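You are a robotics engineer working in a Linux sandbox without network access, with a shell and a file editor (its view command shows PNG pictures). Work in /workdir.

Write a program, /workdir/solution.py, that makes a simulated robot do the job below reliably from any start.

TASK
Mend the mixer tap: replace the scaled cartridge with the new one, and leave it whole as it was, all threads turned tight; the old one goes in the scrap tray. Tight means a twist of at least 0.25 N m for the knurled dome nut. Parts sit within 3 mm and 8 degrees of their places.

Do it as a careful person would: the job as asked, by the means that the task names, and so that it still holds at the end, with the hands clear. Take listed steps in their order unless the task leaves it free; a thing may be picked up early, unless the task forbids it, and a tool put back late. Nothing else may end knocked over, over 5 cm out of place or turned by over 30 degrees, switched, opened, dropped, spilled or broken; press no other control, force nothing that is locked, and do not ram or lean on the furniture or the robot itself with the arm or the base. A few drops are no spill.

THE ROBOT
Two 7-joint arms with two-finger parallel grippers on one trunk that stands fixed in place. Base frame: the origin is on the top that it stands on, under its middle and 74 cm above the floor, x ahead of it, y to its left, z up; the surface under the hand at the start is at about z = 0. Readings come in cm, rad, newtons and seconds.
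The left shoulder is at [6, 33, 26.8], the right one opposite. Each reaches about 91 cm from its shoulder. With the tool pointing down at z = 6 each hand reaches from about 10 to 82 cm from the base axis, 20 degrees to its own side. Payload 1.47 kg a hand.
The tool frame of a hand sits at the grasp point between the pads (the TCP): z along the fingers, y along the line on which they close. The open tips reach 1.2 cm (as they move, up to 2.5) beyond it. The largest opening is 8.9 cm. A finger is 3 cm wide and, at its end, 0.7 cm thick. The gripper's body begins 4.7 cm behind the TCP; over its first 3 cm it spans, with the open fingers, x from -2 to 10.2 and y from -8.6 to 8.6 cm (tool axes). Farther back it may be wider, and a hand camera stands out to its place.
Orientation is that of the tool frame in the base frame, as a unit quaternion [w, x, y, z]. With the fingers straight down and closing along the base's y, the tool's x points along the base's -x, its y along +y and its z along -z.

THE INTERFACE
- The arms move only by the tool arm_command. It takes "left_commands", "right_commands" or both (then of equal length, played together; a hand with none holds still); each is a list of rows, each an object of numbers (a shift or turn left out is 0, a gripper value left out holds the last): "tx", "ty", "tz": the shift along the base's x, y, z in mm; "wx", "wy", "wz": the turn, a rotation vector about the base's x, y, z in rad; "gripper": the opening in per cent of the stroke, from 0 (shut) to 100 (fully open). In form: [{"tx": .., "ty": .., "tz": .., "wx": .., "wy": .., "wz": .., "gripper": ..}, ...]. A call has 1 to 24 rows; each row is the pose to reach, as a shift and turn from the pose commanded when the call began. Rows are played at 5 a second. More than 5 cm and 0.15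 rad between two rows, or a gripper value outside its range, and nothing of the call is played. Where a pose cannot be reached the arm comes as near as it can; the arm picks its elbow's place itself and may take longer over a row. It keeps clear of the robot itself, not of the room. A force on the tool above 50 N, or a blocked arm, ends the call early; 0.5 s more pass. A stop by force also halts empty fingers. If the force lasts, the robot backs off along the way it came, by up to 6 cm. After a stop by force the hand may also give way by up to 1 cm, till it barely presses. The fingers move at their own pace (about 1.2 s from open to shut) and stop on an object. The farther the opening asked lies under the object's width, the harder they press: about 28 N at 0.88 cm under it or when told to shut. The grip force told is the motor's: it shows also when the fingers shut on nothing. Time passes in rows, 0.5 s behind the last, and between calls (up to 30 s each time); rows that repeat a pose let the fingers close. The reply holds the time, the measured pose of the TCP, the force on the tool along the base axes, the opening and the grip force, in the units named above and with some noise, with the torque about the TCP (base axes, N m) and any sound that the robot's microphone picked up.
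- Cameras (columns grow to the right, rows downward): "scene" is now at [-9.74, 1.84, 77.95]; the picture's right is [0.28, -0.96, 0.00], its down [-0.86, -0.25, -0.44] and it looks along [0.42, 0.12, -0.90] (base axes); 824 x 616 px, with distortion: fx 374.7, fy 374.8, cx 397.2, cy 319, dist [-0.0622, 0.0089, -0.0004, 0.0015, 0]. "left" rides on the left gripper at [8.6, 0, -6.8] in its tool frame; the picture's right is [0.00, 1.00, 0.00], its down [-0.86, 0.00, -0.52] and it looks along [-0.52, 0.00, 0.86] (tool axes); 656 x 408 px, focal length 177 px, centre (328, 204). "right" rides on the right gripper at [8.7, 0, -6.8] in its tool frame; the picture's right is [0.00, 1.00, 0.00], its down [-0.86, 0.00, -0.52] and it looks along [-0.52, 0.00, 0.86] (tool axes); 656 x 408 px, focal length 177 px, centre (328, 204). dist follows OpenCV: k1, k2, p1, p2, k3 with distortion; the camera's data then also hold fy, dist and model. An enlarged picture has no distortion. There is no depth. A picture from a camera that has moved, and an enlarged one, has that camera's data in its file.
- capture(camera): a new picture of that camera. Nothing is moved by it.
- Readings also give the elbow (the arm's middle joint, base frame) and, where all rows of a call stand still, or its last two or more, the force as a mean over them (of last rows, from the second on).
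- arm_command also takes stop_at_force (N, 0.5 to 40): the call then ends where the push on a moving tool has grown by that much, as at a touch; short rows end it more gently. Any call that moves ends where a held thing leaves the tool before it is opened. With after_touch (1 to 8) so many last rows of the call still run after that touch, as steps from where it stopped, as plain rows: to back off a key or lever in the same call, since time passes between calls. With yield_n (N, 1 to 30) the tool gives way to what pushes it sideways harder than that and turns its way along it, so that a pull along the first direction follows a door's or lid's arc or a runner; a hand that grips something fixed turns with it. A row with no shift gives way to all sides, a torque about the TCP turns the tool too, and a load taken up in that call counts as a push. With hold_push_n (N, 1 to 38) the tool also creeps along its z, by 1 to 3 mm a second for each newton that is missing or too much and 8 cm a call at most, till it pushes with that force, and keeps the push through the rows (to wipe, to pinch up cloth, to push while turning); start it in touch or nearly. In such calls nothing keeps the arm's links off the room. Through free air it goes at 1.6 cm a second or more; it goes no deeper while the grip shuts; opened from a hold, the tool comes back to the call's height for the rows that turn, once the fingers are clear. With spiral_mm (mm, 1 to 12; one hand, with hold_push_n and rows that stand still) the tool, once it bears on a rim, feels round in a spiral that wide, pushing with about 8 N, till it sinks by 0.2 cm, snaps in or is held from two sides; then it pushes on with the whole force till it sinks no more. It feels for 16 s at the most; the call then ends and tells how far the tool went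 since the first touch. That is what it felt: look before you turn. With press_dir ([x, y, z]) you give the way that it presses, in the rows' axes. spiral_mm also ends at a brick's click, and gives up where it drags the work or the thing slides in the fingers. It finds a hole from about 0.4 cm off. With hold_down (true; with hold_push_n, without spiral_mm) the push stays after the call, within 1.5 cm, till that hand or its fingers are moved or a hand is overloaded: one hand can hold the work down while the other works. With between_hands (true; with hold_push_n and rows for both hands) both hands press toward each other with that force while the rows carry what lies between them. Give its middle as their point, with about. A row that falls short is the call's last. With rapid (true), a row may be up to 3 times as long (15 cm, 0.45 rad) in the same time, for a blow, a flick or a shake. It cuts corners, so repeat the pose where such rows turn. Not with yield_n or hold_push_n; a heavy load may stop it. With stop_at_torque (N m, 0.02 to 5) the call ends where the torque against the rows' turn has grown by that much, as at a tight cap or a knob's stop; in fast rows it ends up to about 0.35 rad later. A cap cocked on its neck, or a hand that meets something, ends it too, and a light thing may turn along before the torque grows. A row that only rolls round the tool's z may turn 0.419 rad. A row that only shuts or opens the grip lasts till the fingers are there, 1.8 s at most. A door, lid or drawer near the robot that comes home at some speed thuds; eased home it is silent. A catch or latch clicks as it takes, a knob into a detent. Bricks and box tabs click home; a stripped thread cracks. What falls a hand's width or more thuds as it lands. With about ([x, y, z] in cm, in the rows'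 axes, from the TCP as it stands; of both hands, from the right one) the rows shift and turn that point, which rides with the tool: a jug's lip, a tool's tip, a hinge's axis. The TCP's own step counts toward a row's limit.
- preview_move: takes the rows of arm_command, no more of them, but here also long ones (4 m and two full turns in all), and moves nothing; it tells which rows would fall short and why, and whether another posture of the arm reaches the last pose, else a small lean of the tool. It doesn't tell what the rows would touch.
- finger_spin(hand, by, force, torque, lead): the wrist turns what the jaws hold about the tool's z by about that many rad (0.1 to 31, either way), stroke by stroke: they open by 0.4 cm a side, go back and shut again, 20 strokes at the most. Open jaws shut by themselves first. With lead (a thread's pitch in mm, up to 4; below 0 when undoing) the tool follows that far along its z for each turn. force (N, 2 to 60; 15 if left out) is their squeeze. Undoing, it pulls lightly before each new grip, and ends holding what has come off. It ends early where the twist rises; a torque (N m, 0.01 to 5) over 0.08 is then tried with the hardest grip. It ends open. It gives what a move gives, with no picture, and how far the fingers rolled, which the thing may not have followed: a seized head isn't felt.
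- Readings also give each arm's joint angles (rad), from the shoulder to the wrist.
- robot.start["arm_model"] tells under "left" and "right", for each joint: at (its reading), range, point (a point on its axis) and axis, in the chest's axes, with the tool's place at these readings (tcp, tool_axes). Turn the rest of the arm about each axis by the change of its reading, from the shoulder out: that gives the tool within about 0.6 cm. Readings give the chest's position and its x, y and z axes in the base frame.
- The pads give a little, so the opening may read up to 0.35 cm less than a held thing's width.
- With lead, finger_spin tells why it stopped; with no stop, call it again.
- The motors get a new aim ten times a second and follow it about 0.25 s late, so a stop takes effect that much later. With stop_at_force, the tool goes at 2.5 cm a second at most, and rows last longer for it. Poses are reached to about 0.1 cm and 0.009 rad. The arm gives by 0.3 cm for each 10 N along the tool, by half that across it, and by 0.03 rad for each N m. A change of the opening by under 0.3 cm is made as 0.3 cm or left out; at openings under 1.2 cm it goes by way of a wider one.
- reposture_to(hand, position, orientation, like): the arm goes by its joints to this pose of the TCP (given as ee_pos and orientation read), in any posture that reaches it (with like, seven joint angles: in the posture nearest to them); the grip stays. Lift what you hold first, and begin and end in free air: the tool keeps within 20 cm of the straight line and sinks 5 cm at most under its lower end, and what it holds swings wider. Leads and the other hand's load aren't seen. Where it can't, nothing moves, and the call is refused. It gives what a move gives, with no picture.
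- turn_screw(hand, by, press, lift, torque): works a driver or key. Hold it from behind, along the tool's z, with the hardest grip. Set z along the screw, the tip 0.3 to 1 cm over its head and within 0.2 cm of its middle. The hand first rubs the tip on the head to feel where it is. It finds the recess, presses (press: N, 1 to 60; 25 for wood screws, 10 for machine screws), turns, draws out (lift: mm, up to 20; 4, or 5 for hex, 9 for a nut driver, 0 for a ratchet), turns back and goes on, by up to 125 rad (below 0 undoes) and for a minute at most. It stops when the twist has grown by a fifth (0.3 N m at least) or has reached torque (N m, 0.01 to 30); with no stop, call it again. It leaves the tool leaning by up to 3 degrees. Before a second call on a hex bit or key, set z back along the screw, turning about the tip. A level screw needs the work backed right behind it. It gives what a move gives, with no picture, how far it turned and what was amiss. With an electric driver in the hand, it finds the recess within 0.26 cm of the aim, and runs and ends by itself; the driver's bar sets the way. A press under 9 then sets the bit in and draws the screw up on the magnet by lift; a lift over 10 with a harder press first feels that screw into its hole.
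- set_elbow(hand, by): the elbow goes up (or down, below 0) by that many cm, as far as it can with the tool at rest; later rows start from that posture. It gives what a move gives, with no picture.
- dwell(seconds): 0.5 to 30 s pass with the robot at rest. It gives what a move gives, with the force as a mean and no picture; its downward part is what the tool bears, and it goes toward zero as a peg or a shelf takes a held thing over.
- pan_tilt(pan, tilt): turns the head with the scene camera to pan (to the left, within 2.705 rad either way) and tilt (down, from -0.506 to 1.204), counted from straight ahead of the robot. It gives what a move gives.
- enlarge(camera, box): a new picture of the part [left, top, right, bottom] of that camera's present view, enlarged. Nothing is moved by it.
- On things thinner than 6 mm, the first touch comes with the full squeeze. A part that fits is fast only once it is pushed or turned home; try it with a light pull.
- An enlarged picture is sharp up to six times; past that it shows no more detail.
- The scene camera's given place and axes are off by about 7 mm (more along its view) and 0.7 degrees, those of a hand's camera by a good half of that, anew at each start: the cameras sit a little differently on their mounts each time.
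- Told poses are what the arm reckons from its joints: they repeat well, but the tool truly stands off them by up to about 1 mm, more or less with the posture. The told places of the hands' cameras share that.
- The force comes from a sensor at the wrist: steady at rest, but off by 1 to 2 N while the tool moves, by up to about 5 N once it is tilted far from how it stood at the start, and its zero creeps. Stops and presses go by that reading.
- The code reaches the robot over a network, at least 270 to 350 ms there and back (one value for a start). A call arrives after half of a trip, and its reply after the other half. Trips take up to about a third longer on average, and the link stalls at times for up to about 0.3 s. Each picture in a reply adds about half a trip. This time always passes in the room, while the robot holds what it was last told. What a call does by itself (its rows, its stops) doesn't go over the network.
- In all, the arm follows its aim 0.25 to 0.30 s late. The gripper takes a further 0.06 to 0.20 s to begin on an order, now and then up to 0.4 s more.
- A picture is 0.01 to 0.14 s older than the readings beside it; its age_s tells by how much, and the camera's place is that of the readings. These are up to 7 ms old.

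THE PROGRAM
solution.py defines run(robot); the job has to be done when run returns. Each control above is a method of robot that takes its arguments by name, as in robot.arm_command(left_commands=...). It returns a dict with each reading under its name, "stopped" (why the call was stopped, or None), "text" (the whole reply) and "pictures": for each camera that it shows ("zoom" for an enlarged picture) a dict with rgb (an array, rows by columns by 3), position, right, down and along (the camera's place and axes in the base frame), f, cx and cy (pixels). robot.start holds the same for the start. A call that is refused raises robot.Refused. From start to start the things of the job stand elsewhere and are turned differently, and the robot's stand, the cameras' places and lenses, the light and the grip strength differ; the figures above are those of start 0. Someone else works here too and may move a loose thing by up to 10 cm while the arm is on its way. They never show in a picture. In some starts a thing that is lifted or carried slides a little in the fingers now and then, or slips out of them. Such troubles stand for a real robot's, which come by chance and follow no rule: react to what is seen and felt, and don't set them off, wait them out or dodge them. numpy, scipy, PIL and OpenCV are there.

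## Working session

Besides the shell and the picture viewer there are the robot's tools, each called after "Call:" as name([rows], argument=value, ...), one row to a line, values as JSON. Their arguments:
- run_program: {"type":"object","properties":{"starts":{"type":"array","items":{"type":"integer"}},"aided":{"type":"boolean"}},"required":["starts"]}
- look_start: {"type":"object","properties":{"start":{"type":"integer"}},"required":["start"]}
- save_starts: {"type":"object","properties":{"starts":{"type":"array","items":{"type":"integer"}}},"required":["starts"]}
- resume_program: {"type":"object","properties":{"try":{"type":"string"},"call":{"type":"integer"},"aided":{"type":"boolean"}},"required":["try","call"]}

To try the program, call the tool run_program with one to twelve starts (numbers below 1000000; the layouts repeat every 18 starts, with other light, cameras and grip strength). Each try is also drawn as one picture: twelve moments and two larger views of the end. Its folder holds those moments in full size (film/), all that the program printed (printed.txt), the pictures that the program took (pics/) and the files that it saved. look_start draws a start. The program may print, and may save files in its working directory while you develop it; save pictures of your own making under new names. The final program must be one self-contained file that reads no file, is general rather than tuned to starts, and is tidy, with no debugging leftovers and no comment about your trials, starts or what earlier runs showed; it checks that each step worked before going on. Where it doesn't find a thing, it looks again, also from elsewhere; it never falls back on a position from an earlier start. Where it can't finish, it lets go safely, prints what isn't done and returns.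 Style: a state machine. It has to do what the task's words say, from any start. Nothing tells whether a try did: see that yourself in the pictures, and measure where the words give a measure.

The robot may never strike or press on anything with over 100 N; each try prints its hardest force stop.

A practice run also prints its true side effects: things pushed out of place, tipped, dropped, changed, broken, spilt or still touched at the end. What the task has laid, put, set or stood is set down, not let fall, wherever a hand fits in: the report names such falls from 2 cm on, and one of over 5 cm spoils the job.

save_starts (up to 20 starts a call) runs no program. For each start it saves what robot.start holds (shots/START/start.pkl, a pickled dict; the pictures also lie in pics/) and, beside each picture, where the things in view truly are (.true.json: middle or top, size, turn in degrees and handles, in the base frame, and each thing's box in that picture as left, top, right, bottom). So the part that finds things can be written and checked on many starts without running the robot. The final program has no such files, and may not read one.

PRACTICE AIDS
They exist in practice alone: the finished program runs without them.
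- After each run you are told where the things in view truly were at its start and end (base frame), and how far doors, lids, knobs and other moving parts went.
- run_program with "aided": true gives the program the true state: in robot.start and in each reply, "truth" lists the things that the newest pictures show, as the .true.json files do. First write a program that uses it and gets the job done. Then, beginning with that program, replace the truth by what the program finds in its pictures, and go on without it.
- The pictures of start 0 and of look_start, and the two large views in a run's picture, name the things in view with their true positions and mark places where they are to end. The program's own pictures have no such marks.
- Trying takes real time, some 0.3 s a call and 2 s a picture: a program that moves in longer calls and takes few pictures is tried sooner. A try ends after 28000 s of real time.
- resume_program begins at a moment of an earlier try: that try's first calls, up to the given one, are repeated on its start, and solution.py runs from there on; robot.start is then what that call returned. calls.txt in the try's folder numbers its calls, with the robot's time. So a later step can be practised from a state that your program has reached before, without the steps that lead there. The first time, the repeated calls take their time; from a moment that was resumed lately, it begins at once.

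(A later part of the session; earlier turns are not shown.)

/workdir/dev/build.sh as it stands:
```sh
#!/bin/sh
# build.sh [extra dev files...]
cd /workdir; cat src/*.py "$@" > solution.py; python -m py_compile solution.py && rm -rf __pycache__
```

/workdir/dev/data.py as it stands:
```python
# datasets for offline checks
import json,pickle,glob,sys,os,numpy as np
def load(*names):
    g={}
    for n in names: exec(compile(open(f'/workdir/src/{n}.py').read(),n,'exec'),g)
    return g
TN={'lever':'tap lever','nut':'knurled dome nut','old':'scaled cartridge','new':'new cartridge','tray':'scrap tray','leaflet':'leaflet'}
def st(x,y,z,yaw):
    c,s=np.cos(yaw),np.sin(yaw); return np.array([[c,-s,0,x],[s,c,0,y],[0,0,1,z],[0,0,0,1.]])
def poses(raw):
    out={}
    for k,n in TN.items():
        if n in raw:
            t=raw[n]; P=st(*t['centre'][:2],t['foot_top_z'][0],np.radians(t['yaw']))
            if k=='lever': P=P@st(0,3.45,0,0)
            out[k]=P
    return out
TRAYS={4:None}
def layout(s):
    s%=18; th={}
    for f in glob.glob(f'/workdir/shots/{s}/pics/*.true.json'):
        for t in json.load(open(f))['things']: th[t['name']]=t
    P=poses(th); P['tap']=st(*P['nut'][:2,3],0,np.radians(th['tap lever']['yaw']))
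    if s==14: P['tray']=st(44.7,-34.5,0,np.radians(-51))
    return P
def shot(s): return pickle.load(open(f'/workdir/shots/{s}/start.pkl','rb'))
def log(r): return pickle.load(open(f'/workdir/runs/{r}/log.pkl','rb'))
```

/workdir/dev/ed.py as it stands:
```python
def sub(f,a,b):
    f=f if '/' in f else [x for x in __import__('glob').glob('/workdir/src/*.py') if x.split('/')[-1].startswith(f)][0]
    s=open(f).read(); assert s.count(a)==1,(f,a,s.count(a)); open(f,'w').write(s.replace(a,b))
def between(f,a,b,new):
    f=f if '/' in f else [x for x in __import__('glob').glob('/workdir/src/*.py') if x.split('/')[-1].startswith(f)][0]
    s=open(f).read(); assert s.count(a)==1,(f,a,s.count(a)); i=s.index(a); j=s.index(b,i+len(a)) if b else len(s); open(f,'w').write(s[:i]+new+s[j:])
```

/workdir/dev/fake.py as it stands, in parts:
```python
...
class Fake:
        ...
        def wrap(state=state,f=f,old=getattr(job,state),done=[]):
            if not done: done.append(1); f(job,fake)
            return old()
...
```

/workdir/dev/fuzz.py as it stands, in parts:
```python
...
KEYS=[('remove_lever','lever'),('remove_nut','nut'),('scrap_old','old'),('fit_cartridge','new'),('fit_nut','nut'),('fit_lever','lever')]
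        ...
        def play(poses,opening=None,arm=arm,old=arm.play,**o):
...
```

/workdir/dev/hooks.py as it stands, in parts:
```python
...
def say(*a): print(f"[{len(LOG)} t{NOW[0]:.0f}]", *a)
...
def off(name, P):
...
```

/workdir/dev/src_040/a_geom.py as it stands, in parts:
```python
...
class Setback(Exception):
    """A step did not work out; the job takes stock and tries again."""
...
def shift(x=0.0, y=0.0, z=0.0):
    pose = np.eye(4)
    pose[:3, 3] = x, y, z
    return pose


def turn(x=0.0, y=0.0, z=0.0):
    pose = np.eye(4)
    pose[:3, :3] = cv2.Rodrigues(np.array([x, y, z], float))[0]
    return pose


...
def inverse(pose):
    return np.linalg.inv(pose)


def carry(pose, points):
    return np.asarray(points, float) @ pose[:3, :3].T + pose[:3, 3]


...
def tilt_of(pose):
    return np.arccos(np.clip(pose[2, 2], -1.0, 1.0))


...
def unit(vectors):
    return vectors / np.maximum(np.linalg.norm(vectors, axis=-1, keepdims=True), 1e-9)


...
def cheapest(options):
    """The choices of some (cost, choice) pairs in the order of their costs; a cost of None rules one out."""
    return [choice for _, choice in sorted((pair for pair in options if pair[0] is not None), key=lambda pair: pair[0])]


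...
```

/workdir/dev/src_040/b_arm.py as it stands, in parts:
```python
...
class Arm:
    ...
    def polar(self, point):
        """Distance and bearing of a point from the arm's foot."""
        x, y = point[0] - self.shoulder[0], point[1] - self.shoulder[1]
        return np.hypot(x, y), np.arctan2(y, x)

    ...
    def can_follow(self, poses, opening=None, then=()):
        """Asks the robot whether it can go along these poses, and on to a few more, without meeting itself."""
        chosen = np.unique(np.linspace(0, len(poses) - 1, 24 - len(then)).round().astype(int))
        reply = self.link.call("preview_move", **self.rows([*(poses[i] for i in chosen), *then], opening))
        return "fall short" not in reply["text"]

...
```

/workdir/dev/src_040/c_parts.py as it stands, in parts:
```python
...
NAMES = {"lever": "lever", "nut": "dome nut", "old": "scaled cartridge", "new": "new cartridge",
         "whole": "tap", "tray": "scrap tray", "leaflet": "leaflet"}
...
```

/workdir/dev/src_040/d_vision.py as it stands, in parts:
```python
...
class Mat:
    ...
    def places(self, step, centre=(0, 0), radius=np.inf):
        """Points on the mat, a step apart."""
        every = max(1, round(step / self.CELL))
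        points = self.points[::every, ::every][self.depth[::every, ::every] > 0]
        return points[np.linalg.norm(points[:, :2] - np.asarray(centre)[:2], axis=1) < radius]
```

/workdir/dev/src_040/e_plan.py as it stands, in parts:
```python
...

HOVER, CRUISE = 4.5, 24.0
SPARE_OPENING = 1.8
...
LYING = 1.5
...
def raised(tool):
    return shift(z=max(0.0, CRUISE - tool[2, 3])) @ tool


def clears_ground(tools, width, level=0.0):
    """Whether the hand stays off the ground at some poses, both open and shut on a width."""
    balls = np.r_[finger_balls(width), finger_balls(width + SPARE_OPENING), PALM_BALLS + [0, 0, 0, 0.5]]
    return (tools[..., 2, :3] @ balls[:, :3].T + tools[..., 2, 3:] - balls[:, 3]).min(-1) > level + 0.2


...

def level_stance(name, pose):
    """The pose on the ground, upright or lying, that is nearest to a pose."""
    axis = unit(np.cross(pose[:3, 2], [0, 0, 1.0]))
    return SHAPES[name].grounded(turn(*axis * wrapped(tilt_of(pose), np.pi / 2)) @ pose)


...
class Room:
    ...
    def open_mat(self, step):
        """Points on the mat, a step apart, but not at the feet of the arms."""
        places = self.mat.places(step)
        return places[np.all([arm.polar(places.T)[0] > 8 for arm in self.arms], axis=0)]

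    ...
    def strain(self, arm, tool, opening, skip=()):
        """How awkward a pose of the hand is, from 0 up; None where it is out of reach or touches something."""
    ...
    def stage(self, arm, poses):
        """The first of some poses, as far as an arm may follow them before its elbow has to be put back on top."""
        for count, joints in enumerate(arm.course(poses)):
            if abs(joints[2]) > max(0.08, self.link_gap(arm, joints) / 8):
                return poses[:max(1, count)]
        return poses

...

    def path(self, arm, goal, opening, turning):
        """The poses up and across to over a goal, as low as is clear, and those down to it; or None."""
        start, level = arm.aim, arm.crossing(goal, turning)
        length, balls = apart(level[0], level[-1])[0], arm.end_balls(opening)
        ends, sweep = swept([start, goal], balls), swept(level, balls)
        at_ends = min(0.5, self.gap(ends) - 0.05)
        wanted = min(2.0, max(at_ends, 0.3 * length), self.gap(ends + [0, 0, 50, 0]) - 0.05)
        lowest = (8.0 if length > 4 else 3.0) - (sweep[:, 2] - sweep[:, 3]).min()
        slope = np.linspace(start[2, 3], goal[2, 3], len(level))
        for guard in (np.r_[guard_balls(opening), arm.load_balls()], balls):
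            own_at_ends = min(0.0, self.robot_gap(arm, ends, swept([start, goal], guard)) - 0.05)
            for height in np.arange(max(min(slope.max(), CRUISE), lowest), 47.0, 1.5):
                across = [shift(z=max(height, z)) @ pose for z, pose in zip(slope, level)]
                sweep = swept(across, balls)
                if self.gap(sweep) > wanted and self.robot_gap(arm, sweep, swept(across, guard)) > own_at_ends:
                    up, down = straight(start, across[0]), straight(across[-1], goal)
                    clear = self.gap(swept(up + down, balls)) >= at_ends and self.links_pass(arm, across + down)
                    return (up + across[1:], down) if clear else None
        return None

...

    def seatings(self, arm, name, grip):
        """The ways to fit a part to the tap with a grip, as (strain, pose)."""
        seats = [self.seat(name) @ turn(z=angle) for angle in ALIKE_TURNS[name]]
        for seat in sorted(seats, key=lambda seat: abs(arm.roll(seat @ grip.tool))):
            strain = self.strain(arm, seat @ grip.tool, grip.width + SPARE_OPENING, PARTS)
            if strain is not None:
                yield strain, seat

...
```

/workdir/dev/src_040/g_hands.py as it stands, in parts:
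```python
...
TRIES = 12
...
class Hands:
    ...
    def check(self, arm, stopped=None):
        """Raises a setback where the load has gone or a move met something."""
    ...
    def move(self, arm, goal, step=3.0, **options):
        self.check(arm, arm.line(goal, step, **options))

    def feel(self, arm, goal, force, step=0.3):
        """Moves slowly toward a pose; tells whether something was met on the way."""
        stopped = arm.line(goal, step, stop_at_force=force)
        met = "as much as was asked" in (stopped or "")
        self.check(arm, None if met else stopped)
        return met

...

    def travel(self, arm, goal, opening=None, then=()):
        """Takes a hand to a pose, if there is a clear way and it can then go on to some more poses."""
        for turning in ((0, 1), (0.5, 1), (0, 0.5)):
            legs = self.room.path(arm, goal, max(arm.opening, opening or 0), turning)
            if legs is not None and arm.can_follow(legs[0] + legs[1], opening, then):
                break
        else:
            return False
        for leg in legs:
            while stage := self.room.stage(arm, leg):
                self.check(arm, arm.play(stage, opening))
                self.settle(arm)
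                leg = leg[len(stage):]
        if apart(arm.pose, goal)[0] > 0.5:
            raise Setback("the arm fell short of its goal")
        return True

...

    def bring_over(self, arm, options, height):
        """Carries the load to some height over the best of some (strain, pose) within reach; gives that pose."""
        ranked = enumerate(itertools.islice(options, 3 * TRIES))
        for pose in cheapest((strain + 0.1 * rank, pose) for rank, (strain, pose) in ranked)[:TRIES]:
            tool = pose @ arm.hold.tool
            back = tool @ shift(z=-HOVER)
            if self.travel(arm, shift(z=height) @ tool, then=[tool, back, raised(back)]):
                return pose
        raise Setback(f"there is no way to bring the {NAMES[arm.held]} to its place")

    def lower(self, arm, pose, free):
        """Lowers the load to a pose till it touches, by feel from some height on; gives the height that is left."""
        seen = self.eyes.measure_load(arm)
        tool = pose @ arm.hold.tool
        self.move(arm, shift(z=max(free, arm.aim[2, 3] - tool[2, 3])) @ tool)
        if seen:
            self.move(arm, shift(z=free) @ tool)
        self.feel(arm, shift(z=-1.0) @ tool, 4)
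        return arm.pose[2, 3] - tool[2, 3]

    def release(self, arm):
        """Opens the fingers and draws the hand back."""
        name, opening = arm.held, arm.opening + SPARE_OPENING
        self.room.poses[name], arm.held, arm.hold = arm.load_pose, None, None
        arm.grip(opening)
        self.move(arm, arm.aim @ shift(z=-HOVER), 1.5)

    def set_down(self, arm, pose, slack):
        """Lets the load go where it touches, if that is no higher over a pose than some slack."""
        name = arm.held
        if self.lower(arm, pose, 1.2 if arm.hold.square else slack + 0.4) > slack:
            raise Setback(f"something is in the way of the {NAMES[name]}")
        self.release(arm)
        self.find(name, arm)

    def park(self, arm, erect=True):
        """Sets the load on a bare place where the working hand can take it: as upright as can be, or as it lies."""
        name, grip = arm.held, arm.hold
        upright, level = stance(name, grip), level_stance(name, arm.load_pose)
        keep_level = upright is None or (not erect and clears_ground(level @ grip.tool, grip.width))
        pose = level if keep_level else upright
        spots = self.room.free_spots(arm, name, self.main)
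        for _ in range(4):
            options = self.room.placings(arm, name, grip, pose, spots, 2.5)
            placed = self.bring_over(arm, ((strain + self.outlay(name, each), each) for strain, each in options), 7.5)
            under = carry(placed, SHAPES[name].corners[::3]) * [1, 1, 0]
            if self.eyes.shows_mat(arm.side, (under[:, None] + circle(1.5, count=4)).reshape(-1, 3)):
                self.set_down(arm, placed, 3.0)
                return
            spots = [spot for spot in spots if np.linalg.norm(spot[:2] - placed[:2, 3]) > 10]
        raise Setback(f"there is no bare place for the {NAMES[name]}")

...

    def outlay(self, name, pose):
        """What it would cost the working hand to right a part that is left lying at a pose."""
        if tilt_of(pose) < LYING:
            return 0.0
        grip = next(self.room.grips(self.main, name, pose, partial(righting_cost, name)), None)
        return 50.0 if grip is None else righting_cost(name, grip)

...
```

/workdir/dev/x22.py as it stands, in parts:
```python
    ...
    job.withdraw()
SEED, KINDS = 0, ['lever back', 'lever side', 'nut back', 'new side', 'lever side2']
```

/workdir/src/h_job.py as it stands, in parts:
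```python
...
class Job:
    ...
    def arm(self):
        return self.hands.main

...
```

```bash
cd /workdir/dev; python - <<'E'
from ed import *
sub('e_plan','''def level_stance(name, pose):''','''def is_unsteady(name, pose):
    """Whether a part is the dome nut on its side, which is apt to topple onto its dome."""
    return name == "nut" and abs(tilt_of(pose) - np.pi / 2) < 0.3


def level_stance(name, pose):''')
sub('e_plan','''    def seatings(self, arm, name, grip):''','''    def swing(self, arm, pose, tool):
        """The poses by which a hand swings from a leaning grip to over the nut on its side; none if there is no room."""
        axis, rim, width = unit(np.cross([0, 0, 1.0], pose[:3, 2])), carry(pose, [0, 0, -0.3]), arm.hold.width
        tools = [shift(*rim) @ turn(*axis * angle) @ shift(*-rim) @ tool for angle in np.linspace(0, 1.05, 13)]
        free = all(clears_ground(each, width) and self.strain(arm, each, width) is not None for each in tools[:1:-3])
        return tools if free else []

    def seatings(self, arm, name, grip):''')
sub('e_plan','''        return places[np.all([arm.polar(places.T)[0] > 8 for''','''        return places[np.all([arm.polar(places.T)[0] > 12 for''')
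sub('g_hands','''    def travel(self, arm, goal, opening=None, then=()):
        """Takes a hand to a pose, if there is a clear way and it can then go on to some more poses."""
        for turning in ((0, 1), (0.5, 1), (0, 0.5)):
            legs = self.room.path(arm, goal, max(arm.opening, opening or 0), turning)
''','''    def travel(self, arm, goal, opening=None, then=(), ceiling=CEILING):
        """Takes a hand to a pose, if there is a clear way under a ceiling and it can then go on to some more poses."""
        for turning in ((0, 1), (0.5, 1), (0, 0.5)):
            legs = self.room.path(arm, goal, max(arm.opening, opening or 0), turning, ceiling)
''')
sub('e_plan','''    def path(self, arm, goal, opening, turning):''','''    def path(self, arm, goal, opening, turning, ceiling):''')
sub('e_plan','''lowest), 47.0, 1.5):''','''lowest), ceiling, 1.5):''')
sub('e_plan','''HOVER, CRUISE = 4.5, 24.0''','''HOVER, CRUISE, CEILING = 4.5, 24.0, 47.0''')
between('g_hands','''    def bring_over(self, arm, options, height):''','''    def lower(''','''    def bring_over(self, arm, options, height):
        """Carries the load, low if it can, to some height over the best of some (strain, pose); gives that pose."""
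        ranked = enumerate(itertools.islice(options, 3 * TRIES))
        poses = cheapest((strain + 0.1 * rank, pose) for rank, (strain, pose) in ranked)[:TRIES]
        for headroom, pose in itertools.product((5.0, CEILING), poses):
            tool = pose @ arm.hold.tool
            back, ceiling = tool @ shift(z=-HOVER), max(arm.aim[2, 3], tool[2, 3] + height) + headroom
            if self.travel(arm, shift(z=height) @ tool, None, [tool, back, raised(back)], min(ceiling, CEILING)):
                return pose
        raise Setback(f"there is no way to bring the {NAMES[arm.held]} to its place")

''')
sub('g_hands','''            raise Setback(f"something is in the way of the {NAMES[name]}")
        self.release(arm)
''','''            raise Setback(f"something is in the way of the {NAMES[name]}")
        if is_unsteady(name, pose):
            self.tip_up(arm)
        self.release(arm)
''')
sub('g_hands','''    def set_down(self, arm, pose, slack):''','''    def tip_up(self, arm):
        """Presses the nut on the mat while the fingers slide round on it, then leans it back so far that it stands."""
        leaning, nut = arm.aim, arm.load_pose
        swing = self.room.swing(arm, nut, leaning)
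        if swing and len(self.room.stage(arm, swing)) == len(swing) and arm.can_follow(swing):
            self.check(arm, arm.play([shift(z=-0.5) @ tool for tool in [leaning] * 2 + swing], stop_at_force=35))
            arm.hold = arm.hold._replace(tool=inverse(nut) @ arm.pose)
            for tool in (swing[-1], leaning):
                self.move(arm, shift(z=2.0) @ tool)
            self.feel(arm, shift(z=-0.6) @ leaning, 4)

    def set_down(self, arm, pose, slack):''')
sub('g_hands','''            placed = self.bring_over(arm, ((strain + self.outlay(name, each), each) for strain, each in options), 7.5)''','''            placed = self.bring_over(arm, ((strain + self.outlay(arm, each), each) for strain, each in options), 7.5)''')
sub('g_hands','''    def outlay(self, name, pose):
        """What it would cost the working hand to right a part that is left lying at a pose."""
        if tilt_of(pose) < LYING:
''','''    def outlay(self, arm, pose):
        """What it would cost the working hand to right an arm's load after that is set down at a pose."""
        name = arm.held
        if tilt_of(pose) < LYING or (is_unsteady(name, pose) and self.room.swing(arm, pose, pose @ arm.hold.tool)):
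''')
E
grep -n 'room.path\|\.path(' ../src/*.py *.py | head; awk 'length>120{print FILENAME": "FNR}' ../src/*.py; cat fuzz.py; head -20 vis.py
```

```text
../src/g_hands.py:50:            legs = self.room.path(arm, goal, max(arm.opening, opening or 0), turning, ceiling)
job0.py:34:            path=s.room.path(arm,o[1],max(opening or 0,arm.opening),load)
job0.py:141:            p=R.path(a,t,8.9)
job0.py:149:                p=R.path(a,t,8.9)
q4.py:8:        gs=list(itertools.islice(room.grips(arm,name,rate),12)); print('  grips',len(gs),[(round(np.degrees(lean_of(P@g.tool))),room.path(arm,P@g.tool@shift(z=-HOVER),g.width+1.8) is not None) for g in gs])
sol_031.py:1408:        legs = self.room.path(arm, goal, max(arm.opening, opening or 0))
why.py:19:        if not why and room.path(arm,tool@shift(z=-HOVER),STROKE) is None: why=['path']
z1.py:18:                    print('   ',turning,h,''.join('x' if arm.posture(shift(z=h)@p) is None else '.' for p in lv), 'path',room.path(arm,goal,arm.opening,turning) is not None)
../src/e_plan.py: 320
# fuzz.py mode first count : random drops / moved things in the kinematic fake; mode = topple | upright | moved
import sys
from fake import *
from multiprocessing import Pool
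KEYS=[('remove_lever','lever'),('remove_nut','nut'),('scrap_old','old'),('fit_cartridge','new'),('fit_nut','nut'),('fit_lever','lever')]
def free(job,fake,name,P):
    room=job.room; b=moved_balls(P,SHAPES[name].balls)+[0,0,.05,0]
    keep=room.poses; room.poses={k:v for k,v in fake.true.items() if k!='whole'}
    ok=room.gap(b,[name])>0 and min(ball_gap(b,a.foot) for a in room.arms)>0 and min((s.distance(b[:,:3])).min() for s in CAMERA_MAST)>0 and room.mat.margin(b[:,:3]).min()>0
    room.poses=keep; return ok
def land(job,fake,name,at,rng,toppled,sd=4):
    for _ in range(2000):
        p=at+np.r_[rng.normal(size=2)*sd,0]; rests=TOPPLED[name] if toppled else UPRIGHT[name]; R=rests[rng.integers(len(rests))]
        if name=='nut' and toppled and rng.uniform()<.6: R=rests[0]
        P=shift(*job.room.ground([p],name)[0])@turn(z=rng.uniform(0,6.28))@R
        if free(job,fake,name,P): return P
        sd*=1.003
def one(a):
    mode,seed,verbose=a; rng=np.random.default_rng(seed); n=seed%18
    fake=Fake(n,verbose); fake.width=0; job=Job(fake); install(job,fake,{}); out=[]; S={'state':None,'way':0,'armed':True}
    G['print']=lambda *a:(out.append(' '.join(map(str,a))),verbose and print(*a))
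    key=KEYS[rng.integers(6)]; limit=rng.uniform(3,16) if KEYS.index(key)<3 else rng.uniform(4,25); info=[]
    for st in STEPS:
        def w(st=st,old=getattr(job,st)):
            if S['state']!=st: S['way']=0
            S['state']=st
            if mode=='moved' and S['armed'] and st==key[0]:
                S['armed']=False; name={'remove_lever':'tray','remove_nut':'new','scrap_old':'tray'}.get(st,key[1]); P0=fake.true[name]
                for _ in range(500):
                    an=rng.uniform(0,6.28); P=shift(*rng.uniform(4,10)*np.array([np.cos(an),np.sin(an),0]))@P0@turn(z=rng.uniform(-.5,.5))
                    if free(job,fake,name,P) and job.room.ground([place_of(P)],name)[0,2]==0: fake.true[name]=P; break
                info.append((name,place_of(fake.true[name]).round(1)))
            return old()
        setattr(job,st,w)
    for arm in job.room.arms:
        def play(poses,opening=None,arm=arm,old=arm.play,**o):
            if mode!='moved' and S['armed'] and (S['state'],arm.held)==key and not o and opening is None:
                last=arm.aim
                for i,p in enumerate(poses):
                    S['way']+=apart(p,last)[0]; last=p
                    if S['way']>limit:
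                        S['armed']=False; old(poses[:i+1]); name=arm.held
                        P=fake.true[name]=land(job,fake,name,place_of(arm.load_pose),rng,mode=='topple')
                        m=carry(P,SHAPES[name].middle)
                        info.append((key,'tilt',round(np.degrees(tilt_of(P))),'tap',carry(inverse(fake.true['tap']),m)[:2].round(1),'foot',round(min(a.polar(m)[0] for a in job.room.arms),1),'leaf',round(SHAPES['leaflet'].gap(carry(inverse(fake.true['leaflet']),m[None]),np.zeros(1),30),1)))
                        if verbose: print('DROP',info)
                        fake.now[arm.side+'_grip_width']=0; return 'the held thing left the tool'
            return old(poses,opening,**o)
        arm.play=play
    t0=time.time()
    try: job.run()
    except Exception: out.append(traceback.format_exc()[-900:])
    ok='The tap is mended.' in out[-1]
    return ok,f"{seed} L{n} {'ok' if ok else 'FAIL'} {info} gap {fake.mingap:.1f} sim {fake.t:.0f} cpu {time.time()-t0:.0f} puts {fake.calls['puts']} sw {fake.calls['swivel']} short {fake.calls['short']} "+('' if ok and len(out)<4 else str(list(Counter(o.split(': ')[-1] for o in out).items()))),fake.mingap
if __name__=='__main__':
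    mode,first,count=sys.argv[1],int(sys.argv[2]),int(sys.argv[3])
    if count==1: print(one((mode,first,True))[1])
    else:
        with Pool(2) as p:
            R=[]
            for r in p.imap_unordered(one,[(mode,s,False) for s in range(first,first+count)]):
                R.append(r)
                if not r[0] or r[2]<.5 or '[(\'' in r[1][-200:] and 'Setback' in r[1]: print(r[1],flush=True)
        open(f'fuzz_{mode}.txt','w').write('\n'.join(r[1] for r in R)); print(mode,sum(r[0] for r in R),'of',len(R))
import sys,time; sys.path.insert(0,'/workdir/dev')
from data import *
globals().update(load(*[os.path.basename(f)[:-3] for f in sorted(glob.glob('/workdir/src/*.py'))]))
np.set_printoptions(precision=2,suppress=True,linewidth=190,legacy='1.25')
class StillLink:
    def __init__(s,start): s.now=start; s.pictures=dict(start['pictures']); s.sounds=[]
def world(start):
    l=StillLink(start); arms=[Arm(l,s) for s in ('right','left')]; room=Room(arms); return l,room,Eyes(l,room)
def draw(view,items,hidden=lambda v,p:np.zeros(len(p),bool),k=1.0,text=''):
    im=cv2.resize(np.ascontiguousarray(view.rgb[...,::-1]),None,fx=k,fy=k,interpolation=cv2.INTER_CUBIC)
    for n,P in items:
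        sh=SHAPES[n] if isinstance(n,str) else n
        p,t=sh.edges(carry(inverse(P),view.eye)); p=carry(P,p); t=t@P[:3,:3].T
        if not len(p): continue
        ok=~hidden(view,p)
        for u in view.project(p[ok]): cv2.circle(im,tuple(np.round(((u+.5)*k-.5)*16).astype(int).clip(-30000,30000)),int(16*1.2),(0,255,255),-1,cv2.LINE_AA,4)
    cv2.putText(im,text,(3,16),cv2.FONT_HERSHEY_SIMPLEX,0.6,(255,0,255),2)
    return im
def sheet(ims,cols,out='/workdir/dev/m.png',w=None):
    w=w or ims[0].shape[1]; ims=[cv2.resize(i,(w,int(w*i.shape[0]/i.shape[1])),interpolation=cv2.INTER_AREA) for i in ims]
```

```bash
cd /workdir/dev; python - <<'E'
from ed import *
sub('e_plan','''"""The poses by which a hand swings from a leaning grip to over the nut on its side; none if there is no room."""''','''"""The poses by which a hand swings from a leaning grip to over the nut on its side, if there is room."""''')
s=open('fuzz.py').read()
s=s.replace("key=KEYS[rng.integers(6)];","key=KEYS[rng.integers(6)] if mode!='nut' else KEYS[rng.choice([1,4])];").replace("rng,mode=='topple')","rng,mode in('topple','nut'))").replace("toppled and rng.uniform()<.6","toppled and rng.uniform()<.9")
open('fuzz.py','w').write(s)
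s=open('x22.py').read().replace("SEED, KINDS = 0, ['lever back', 'lever side', 'nut back', 'new side', 'lever side2']","SEED, KINDS = 0, ['nut back', 'nut back', 'nut back']")
s+="wrap(Hands, 'tip_up', lambda r, s, a: say('  tipped up', off('nut', a.load_pose), 'F', a.force))\n"
open('x26.py','w').write(s)
E
awk 'length>120{print FILENAME": "FNR}' ../src/*.py
(python fake.py 0 1 2 3 4 5 6 7 8 > f1.txt 2>&1 &) ; python fake.py 9 10 11 12 13 14 15 16 17 > f2.txt 2>&1; sleep 20; cat f1.txt f2.txt | cut -c1-250; python fuzz.py nut 1004 1 | tail -30 | cut -c1-200
```

```text
0 right idle [18.99 55.51 38.  ] [ 0.32 -1.11 -0.6 ] gap 6.0 sim 236s cpu 31s {'short': 0, 'swivel': 0.61, 'moves': 122, 'rep': 11, 'shots': 8, 'puts': 7, 'range1 1.4': -1.6, 'range-1 1.4': -1.6} ['The dome nut withstands 0.50 N m.', 'The tap is mend
1 left idle [ 31.11 -26.27  38.  ] [ 0.22 -0.71  0.03] gap 6.0 sim 261s cpu 16s {'short': 0, 'swivel': 0.5, 'moves': 134, 'rep': 17, 'shots': 8, 'puts': 8, 'range1 5.0': 0.1, 'range-1 5.0': 0.1} ['The dome nut withstands 0.50 N m.', 'The tap is mende
2 right idle [28.52 46.01 38.  ] [ 0.84 -1.1  -0.6 ] gap 6.0 sim 237s cpu 17s {'short': 0, 'swivel': 0.47, 'moves': 120, 'rep': 19, 'shots': 8, 'puts': 7, 'range1 4.8': -0.0, 'range-1 4.8': -0.0} ['The dome nut withstands 0.50 N m.', 'The tap is mend
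3 right idle [24.39 51.37 38.  ] [ 0.58 -1.11 -0.6 ] gap 6.0 sim 245s cpu 14s {'short': 0, 'swivel': 0.74, 'moves': 122, 'rep': 18, 'shots': 8, 'puts': 7, 'range1 5.0': 0.1, 'range-1 5.0': 0.1} ['The dome nut withstands 0.50 N m.', 'The tap is mended
4 left idle [ 31.11 -26.26  38.  ] [ 0.26 -0.71 -0.  ] gap 6.0 sim 271s cpu 17s {'short': 0, 'swivel': 0.68, 'moves': 134, 'rep': 20, 'shots': 8, 'puts': 8, 'range1 5.0': 0.1, 'range-1 5.0': 0.1} ['The dome nut withstands 0.50 N m.', 'The tap is mend
5 right idle [40.77 23.67 38.  ] [ 0.26 -0.38 -0.  ] gap 6.0 sim 237s cpu 24s {'short': 0, 'swivel': 0.65, 'moves': 121, 'rep': 17, 'shots': 8, 'puts': 7, 'range1 4.8': -0.0, 'range-1 4.8': -0.0} ['The dome nut withstands 0.50 N m.', 'The tap is mend
6 right idle [31.1  26.27 38.  ] [ 0.26 -0.71  0.  ] gap 6.0 sim 248s cpu 17s {'short': 0, 'swivel': 0.59, 'moves': 122, 'rep': 17, 'shots': 8, 'puts': 7, 'range1 5.0': -0.3, 'range-1 5.0': -0.3} ['The dome nut withstands 0.50 N m.', 'The tap is mend
7 left idle [ 31.11 -26.26  38.  ] [ 0.21 -0.71  0.03] gap 6.0 sim 237s cpu 13s {'short': 0, 'swivel': 0.55, 'moves': 121, 'rep': 15, 'shots': 8, 'puts': 7, 'range1 5.0': 0.1, 'range-1 5.0': 0.1} ['The dome nut withstands 0.50 N m.', 'The tap is mend
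8 left idle [-0.74 -7.89 38.  ] [ 0.47 -1.1   0.6 ] gap 3.7 sim 241s cpu 14s {'short': 0, 'swivel': 0.5, 'moves': 120, 'rep': 18, 'shots': 8, 'puts': 7, 'range1 5.0': 0.1, 'range-1 5.0': 0.1} ['The dome nut withstands 0.50 N m.', 'The tap is mended.'
9 right idle [28.52 19.97 38.  ] [ 0.52 -0.71 -0.  ] gap 6.0 sim 236s cpu 14s {'short': 0, 'swivel': 0.63, 'moves': 121, 'rep': 17, 'shots': 8, 'puts': 7, 'range1 5.0': -0.1, 'range-1 5.0': -0.1} ['The dome nut withstands 0.50 N m.', 'The tap is mend
10 right idle [28.52 46.   38.  ] [ 0.84 -1.1  -0.6 ] gap 6.0 sim 232s cpu 13s {'short': 0, 'swivel': 0.56, 'moves': 120, 'rep': 16, 'shots': 8, 'puts': 7, 'range1 4.8': 0.0, 'range-1 4.8': 0.0} ['The dome nut withstands 0.50 N m.', 'The tap is mende
11 right idle [28.5  19.99 38.  ] [ 0.52 -0.71 -0.  ] gap 6.0 sim 233s cpu 14s {'short': 0, 'swivel': 0.65, 'moves': 119, 'rep': 18, 'shots': 8, 'puts': 7, 'range1 5.0': -0.1, 'range-1 5.0': -0.1} ['The dome nut withstands 0.50 N m.', 'The tap is men
12 right idle [31.13 39.74 38.  ] [ 1.11 -1.11 -0.6 ] gap 6.0 sim 241s cpu 40s {'short': 0, 'swivel': 0.73, 'moves': 120, 'rep': 21, 'shots': 8, 'puts': 7, 'range1 4.8': 0.0, 'range-1 4.8': 0.0} ['The dome nut withstands 0.50 N m.', 'The tap is mende
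13 right idle [31.11 26.26 38.  ] [ 0.26 -0.71 -0.  ] gap 6.0 sim 283s cpu 16s {'short': 0, 'swivel': 0.73, 'moves': 138, 'rep': 22, 'shots': 8, 'puts': 8, 'range1 5.0': -0.3, 'range-1 5.0': -0.3} ['The dome nut withstands 0.50 N m.', 'The tap is men
14 right idle [31.11 26.28 38.  ] [ 0.26 -0.71 -0.  ] gap 6.0 sim 267s cpu 18s {'short': 0, 'swivel': 0.72, 'moves': 134, 'rep': 18, 'shots': 8, 'puts': 8, 'range1 5.0': 0.1, 'range-1 5.0': 0.1} ['The dome nut withstands 0.50 N m.', 'The tap is mende
15 right idle [24.38 51.38 38.  ] [ 0.59 -1.11 -0.6 ] gap 3.7 sim 248s cpu 19s {'short': 0, 'swivel': 0.55, 'moves': 121, 'rep': 21, 'shots': 8, 'puts': 7, 'range1 5.0': 0.1, 'range-1 5.0': 0.1} ['The dome nut withstands 0.50 N m.', 'The tap is mende
16 right idle [28.51 46.   38.  ] [ 0.85 -1.11 -0.6 ] gap 4.1 sim 238s cpu 18s {'short': 0, 'swivel': 0.53, 'moves': 121, 'rep': 18, 'shots': 8, 'puts': 7, 'range1 5.0': -0.1, 'range-1 5.0': -0.1} ['The dome nut withstands 0.50 N m.', 'The tap is men
17 left idle [ 19.   -55.52  38.  ] [ 0.32 -1.11 -0.6 ] gap 6.0 sim 241s cpu 13s {'short': 0, 'swivel': 0.63, 'moves': 120, 'rep': 20, 'shots': 8, 'puts': 7, 'range1 5.0': -0.5, 'range-1 5.0': -0.5} ['The dome nut withstands 0.50 N m.', 'The tap is m
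   48 right takes lever at [ 26.9 -15.5  12.4] tilt 0 lean 0 roll -1.5 w 3.8
   64 puts lever at [ 32.12 -44.16   0.  ] tilt 180 0
   74 right takes nut at [ 26.9 -15.5   9.6] tilt 0 lean 0 roll 0.1 w 5.25
   103 puts nut at [20.  5.  0.] tilt 180 0
   112 right takes old at [ 26.9 -15.5   7.7] tilt 0 lean 0 roll -1.5 w 1.0
   128 puts old at [ 44.7 -34.5   0.4] tilt 180 0
   136 right takes new at [ 18.5 -40.4   0. ] tilt 0 lean 30 roll 0.4 w 1.0
   151 puts new at [ 56. -47.   0.] tilt 150 0
   158 right takes new at [ 56. -47.   0.] tilt 0 lean 0 roll 0.5 w 1.0
   175 puts new at [ 26.9 -15.5   7.7] tilt 180 0
   185 right takes nut at [20.  5.  0.] tilt 0 lean 0 roll -0.3 w 5.25
DROP [(('fit_nut', 'nut'), 'tilt', 180, 'tap', array([10.5, 18.8]), 'foot', 31.6, 'leaf', 9.6)]
Setback in setting the dome nut on: the dome nut slipped out of the fingers.
   213 right takes nut at [21.    5.2   2.56] tilt 180 lean 38 roll 0.3 w 5.25
   247 puts nut at [ 55.67 -48.18   0.  ] tilt 128 0
   259 right takes nut at [ 55.67 -48.18   0.  ] tilt 0 lean 0 roll -0.0 w 5.25
   278 puts nut at [ 26.9 -15.5   9.6] tilt 180 0
   284 right takes nut at [ 26.9 -15.5   9.6] tilt 0 lean 0 roll 0.1 w 5.25
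   295 puts nut at [ 26.9  -15.5    9.54] tilt 180 0
The dome nut withstands 0.50 N m.
   310 right takes lever at [ 32.12 -44.16   0.  ] tilt 0 lean 0 roll -0.6 w 3.8
   325 puts lever at [ 26.9 -15.5  12.4] tilt 180 0
The tap is mended.
1004 L14 ok [(('fit_nut', 'nut'), 'tilt', 180, 'tap', array([10.5, 18.8]), 'foot', 31.6, 'leaf', 9.6)] gap 6.0 sim 344 cpu 27 puts 9 sw 0.73 short 0 
```

```bash
cd /workdir; dev/build.sh dev/hooks.py dev/x26.py; cd dev; nohup python fuzz.py nut 1100 36 > f3.txt 2>&1 &
```

```text
(no output)
```

Call:
run_program(starts=[2,14,0,9,13,7], aided=true)

```text
start 2: the program ran to its end; ended at 329 s after 204 calls; force stops 0; side effects: none; picture: runs/044_start2/film.png
truly, at the start (base frame, cm): new cartridge middle [11.0, 1.2, 3.3], turned 122.0 degrees; knurled dome nut middle [18.0, 15.0, 10.9], turned 0.0 degrees; tap lever middle [18.0, 11.5, 14.1], turned 0.0 degrees; scrap top [18.8, -15.9, 0.4], turned -118.0 degrees; leaflet middle [49.8, 3.4, 13.3], turned -103.0 degrees; scrap tray middle [18.8, -15.9, 1.5], turned -118.0 degrees
truly, at the end (base frame, cm): new cartridge middle [11.0, 1.2, 3.3], turned 122.0 degrees; knurled dome nut middle [29.9, -1.0, 1.3], turned -92.0 degrees; tap lever middle [33.9, 15.0, 1.7], turned -31.0 degrees; scaled cartridge middle [18.0, 15.0, 11.0], turned 0.0 degrees; scrap top [18.8, -15.9, 0.4], turned -118.0 degrees; leaflet middle [49.8, 3.4, 13.3], turned -103.0 degrees; scrap tray middle [18.8, -15.9, 1.5], turned -118.0 degrees
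                                                                                                                                                                                                                                                                                                                                                                                                                                                                                                                                                                                                                                                                                                                                                                                                                                                                                                                                                                                                                                                                                                                                                                                                                                                                                                                                                                                                                                                                                                                                                                                                                                                                                                                                                                                                                                                                                                                                                                                                                                                                                                                                                                                                                                                                                                                                                                                                                                                                                                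                                                                                         .
SUMMARY

start 14: the program ran to its end; ended at 338 s after 205 calls; force stops 0; side effects: none; picture: runs/044_start14/film.png
truly, at the start (base frame, cm): new cartridge middle [18.5, -40.4, 3.3], turned 101.0 degrees; knurled dome nut middle [26.9, -15.5, 10.9], turned 45.0 degrees; tap lever middle [29.3, -18.0, 14.1], turned 45.0 degrees; scrap top [44.7, -34.5, 0.4], turned -51.0 degrees; leaflet middle [49.5, -8.0, 13.3], turned -38.0 degrees
truly, at the end (base frame, cm): new cartridge middle [18.5, -40.4, 3.3], turned 101.0 degrees; knurled dome nut middle [20.0, 7.0, 1.3], turned -24.0 degrees; tap lever middle [34.1, -47.2, 1.7], turned 34.0 degrees; scaled cartridge middle [26.9, -15.5, 11.0], turned 45.0 degrees; scrap top [44.7, -34.5, 0.4], turned -51.0 degrees; leaflet middle [49.5, -8.0, 13.3], turned -38.0 degrees
                                                                                                                                                                                                                                                                                                                                                                                                                                                                                                                                                                                                                                                                                                                                                                                                                                                                                                                                                                                                                                                                                                                                                                                                                                                                                                                                                                                                                                                                                       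                                                                                                                                                                                                                                                                                                                                                                                                                                                                                                                                                                                                                                                                                                                                                                                                                                                                                                                                                                                                                                                                                                  .
SUMMARY

start 0: the program ran to its end; ended at 466 s after 300 calls; force stops 0; side effects: none; picture: runs/044_start0/film.png
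truly, at the start (base frame, cm): new cartridge middle [13.0, 10.1, 3.3], turned 11.0 degrees; knurled dome nut middle [18.0, 25.0, 10.9], turned 0.0 degrees; tap lever middle [18.0, 21.5, 14.1], turned 0.0 degrees; scrap top [18.9, -10.4, 0.4], turned -65.0 degrees; leaflet middle [39.6, 37.4, 13.3], turned -75.0 degrees; scrap tray middle [18.9, -10.4, 1.5], turned -65.0 degrees
truly, at the end (base frame, cm): new cartridge middle [13.0, 10.1, 3.3], turned 11.0 degrees; knurled dome nut middle [30.0, 12.9, 1.3], turned 176.0 degrees; tap lever middle [32.1, 3.1, 1.7], turned 114.0 degrees; scaled cartridge middle [18.0, 25.0, 11.0], turned 0.0 degrees; scrap top [18.9, -10.4, 0.4], turned -65.0 degrees; leaflet middle [39.6, 37.4, 13.3], turned -75.0 degrees; scrap tray middle [18.9, -10.4, 1.5], turned -65.0 degrees
                                                                                                                                                                                                                                                                                                                                                                                                                                                                                                                                                                                                                                                                                                                                                                                                                                                                                                                                                                                                                                                                                                                                                                                                                                                                                                                                                                                                                                                                                                                                                                                                                         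                                                                                                                                                                                                                                                                                                                                                                                                                                                                                                                                                                                                                                                                                                                                                                                                                                                                                                                                                                .
SUMMARY

start 9: the program ran to its end; ended at 318 s after 196 calls; force stops 0; side effects: none; picture: runs/044_start9/film.png
truly, at the start (base frame, cm): new cartridge middle [46.5, -27.2, 3.3], turned -11.0 degrees; knurled dome nut middle [34.0, -22.6, 10.9], turned 45.0 degrees; tap lever middle [36.4, -25.1, 14.1], turned 45.0 degrees; scrap top [47.4, -52.1, 0.4], turned -56.0 degrees; leaflet middle [50.9, 5.7, 13.3], turned -37.0 degrees
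truly, at the end (base frame, cm): new cartridge middle [46.5, -27.2, 3.3], turned -11.0 degrees; knurled dome nut middle [56.1, -36.9, 1.3], turned 4.0 degrees; tap lever middle [24.0, -8.8, 1.7], turned 83.0 degrees; scaled cartridge middle [34.0, -22.6, 11.0], turned 45.0 degrees; scrap top [47.4, -52.1, 0.4], turned -56.0 degrees; scrap tray middle [47.4, -52.1, 1.5], turned -56.0 degrees; leaflet middle [50.9, 5.7, 13.3], turned -37.0 degrees
                                                                                                                                                                                                                                                                                                                                                                                                                                                                                                                                                                                                                                                                                                                                                                                                                                                                                                                                                                                                                                                                                                                                                                                                                                                                                                                                                                                                                                                                                                                                                                                                                                                                                                                                                                                                                                                                                                                                                                                                                           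                                                                                                                                                                                                                                                                                                                                                                                                                                                                                                                                                              .
SUMMARY

start 13: the program ran to its end; ended at 321 s after 196 calls; force stops 0; side effects: none; picture: runs/044_start13/film.png
truly, at the start (base frame, cm): new cartridge middle [20.2, -29.8, 3.3], turned -167.0 degrees; knurled dome nut middle [19.8, -8.5, 10.9], turned 45.0 degrees; tap lever middle [22.2, -10.9, 14.1], turned 45.0 degrees; scrap top [36.3, -39.7, 0.4], turned -79.0 degrees; leaflet middle [36.8, 6.1, 13.3], turned -25.0 degrees; scrap tray middle [36.3, -39.7, 1.5], turned -79.0 degrees
truly, at the end (base frame, cm): new cartridge middle [20.2, -29.8, 3.3], turned -167.0 degrees; knurled dome nut middle [51.9, -31.0, 1.3], turned 2.0 degrees; tap lever middle [42.0, -20.9, 1.7], turned -72.0 degrees; scaled cartridge middle [19.8, -8.5, 11.0], turned 45.0 degrees; scrap top [36.3, -39.7, 0.4], turned -79.0 degrees; scrap tray middle [36.3, -39.7, 1.5], turned -79.0 degrees; leaflet middle [36.8, 6.1, 13.3], turned -25.0 degrees
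                                                                                                                                                                                                                                                                                                                                                                                                                                                                                                                                                                                                                                                                                                                                                                                                                                                                                                                                                                                                                                                                                                                                                                                                                                                                                                                                                                                                                                                                                                                                                                                                                                                                                                                                                                                                                                                                                                                                                                                                                                                                                                                                                                                                                                                                                                                                                                                                                                                                                                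                                                                                         .
SUMMARY

start 7: the program ran to its end; ended at 364 s after 221 calls; force stops 0; side effects: none; picture: runs/044_start7/film.png
truly, at the start (base frame, cm): new cartridge middle [18.0, 14.4, 3.3], turned 73.0 degrees; knurled dome nut middle [33.9, 22.6, 10.9], turned -45.0 degrees; tap lever middle [31.5, 20.2, 14.1], turned -45.0 degrees; scrap top [23.7, -0.5, 0.4], turned 160.0 degrees; scrap tray middle [23.7, -0.5, 1.5], turned 160.0 degrees; leaflet middle [56.4, 12.6, 13.3], turned -118.0 degrees
truly, at the end (base frame, cm): new cartridge middle [18.0, 14.4, 3.3], turned 73.0 degrees; knurled dome nut middle [36.1, 43.0, 1.3], turned -8.0 degrees; tap lever middle [46.0, 35.0, 1.7], turned -58.0 degrees; scaled cartridge middle [33.9, 22.6, 11.0], turned -45.0 degrees; scrap top [23.7, -0.5, 0.4], turned 160.0 degrees; leaflet middle [56.4, 12.6, 13.3], turned -118.0 degrees
                                                                                                                                                                                                                                                                                                                                                                                                                                                                                                                                                                                                                                                                                                                                                                                                                                                                                                                                                                                                                                                                                                                                                                                                                                                                                                                                                                                                                                  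                                                                                                                                                                                                                                                                                                                                                                                                                                                                                                                                                                                                                                                                                                                                                                                                                                                                                                                                                                                                                                                                                                                                                       .
SUMMARY
```

```bash
cd /workdir; cat dev/f3.txt | tail -20; ls -d 04* ; cat dev/pr.sh; for s in 2 14 0; do dev/pr.sh 044_start$s 'TOPPLED|cannot|tipped|ERECTED|FAILED|Setback|SUMMARY'; done
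```

```text
1127 L11 FAIL [(('remove_nut', 'nut'), 'tilt', 180, 'tap', array([-2.8, -5.9]), 'foot', 30.5, 'leaf', 19.9)] gap 6.0 sim 308 cpu 257 puts 3 sw 0.65 short 0 [('the dome nut slipped out of the fingers.', 1), ('the dome nut lies where no hand can get at it.', 7), ('setting the dome nut on; tightening the dome nut; setting the lever on; pressing the lever home; the last look', 1)]
nut 35 of 36
#!/bin/sh
# pr.sh RUNDIR [grep pattern]
grep -v '^$' /workdir/runs/$1/printed.txt | sed -e 's/stopped in row \([0-9]*\) ([a-z]* hand): /row \1: /' -e 's/the force on the tool changed by as much as was asked.*tool got/TOUCH/' -e 's/; the commanded pose is now the measured one//' -e 's/arm_command //' -e 's/ \[\] / /' | grep -E "${2:-.}" | cut -c1-200
[137 t233] cannot topple nut back
[147 t247] ERECTED nut
[161 t262] cannot topple nut back
[172 t279] ERECTED nut
[184 t291] cannot topple nut back
[193 t306] ERECTED nut
SUMMARY 
[138 t235] cannot topple nut back
[148 t252] ERECTED nut
[160 t265] cannot topple nut back
[171 t283] ERECTED nut
[183 t296] cannot topple nut back
[192 t312] ERECTED nut
SUMMARY 
[236 t372] cannot topple nut back
[245 t386] ERECTED nut
[257 t399] cannot topple nut back
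[267 t415] ERECTED nut
[279 t427] cannot topple nut back
[288 t442] ERECTED nut
SUMMARY ls: cannot access '04*': No such file or directory
```

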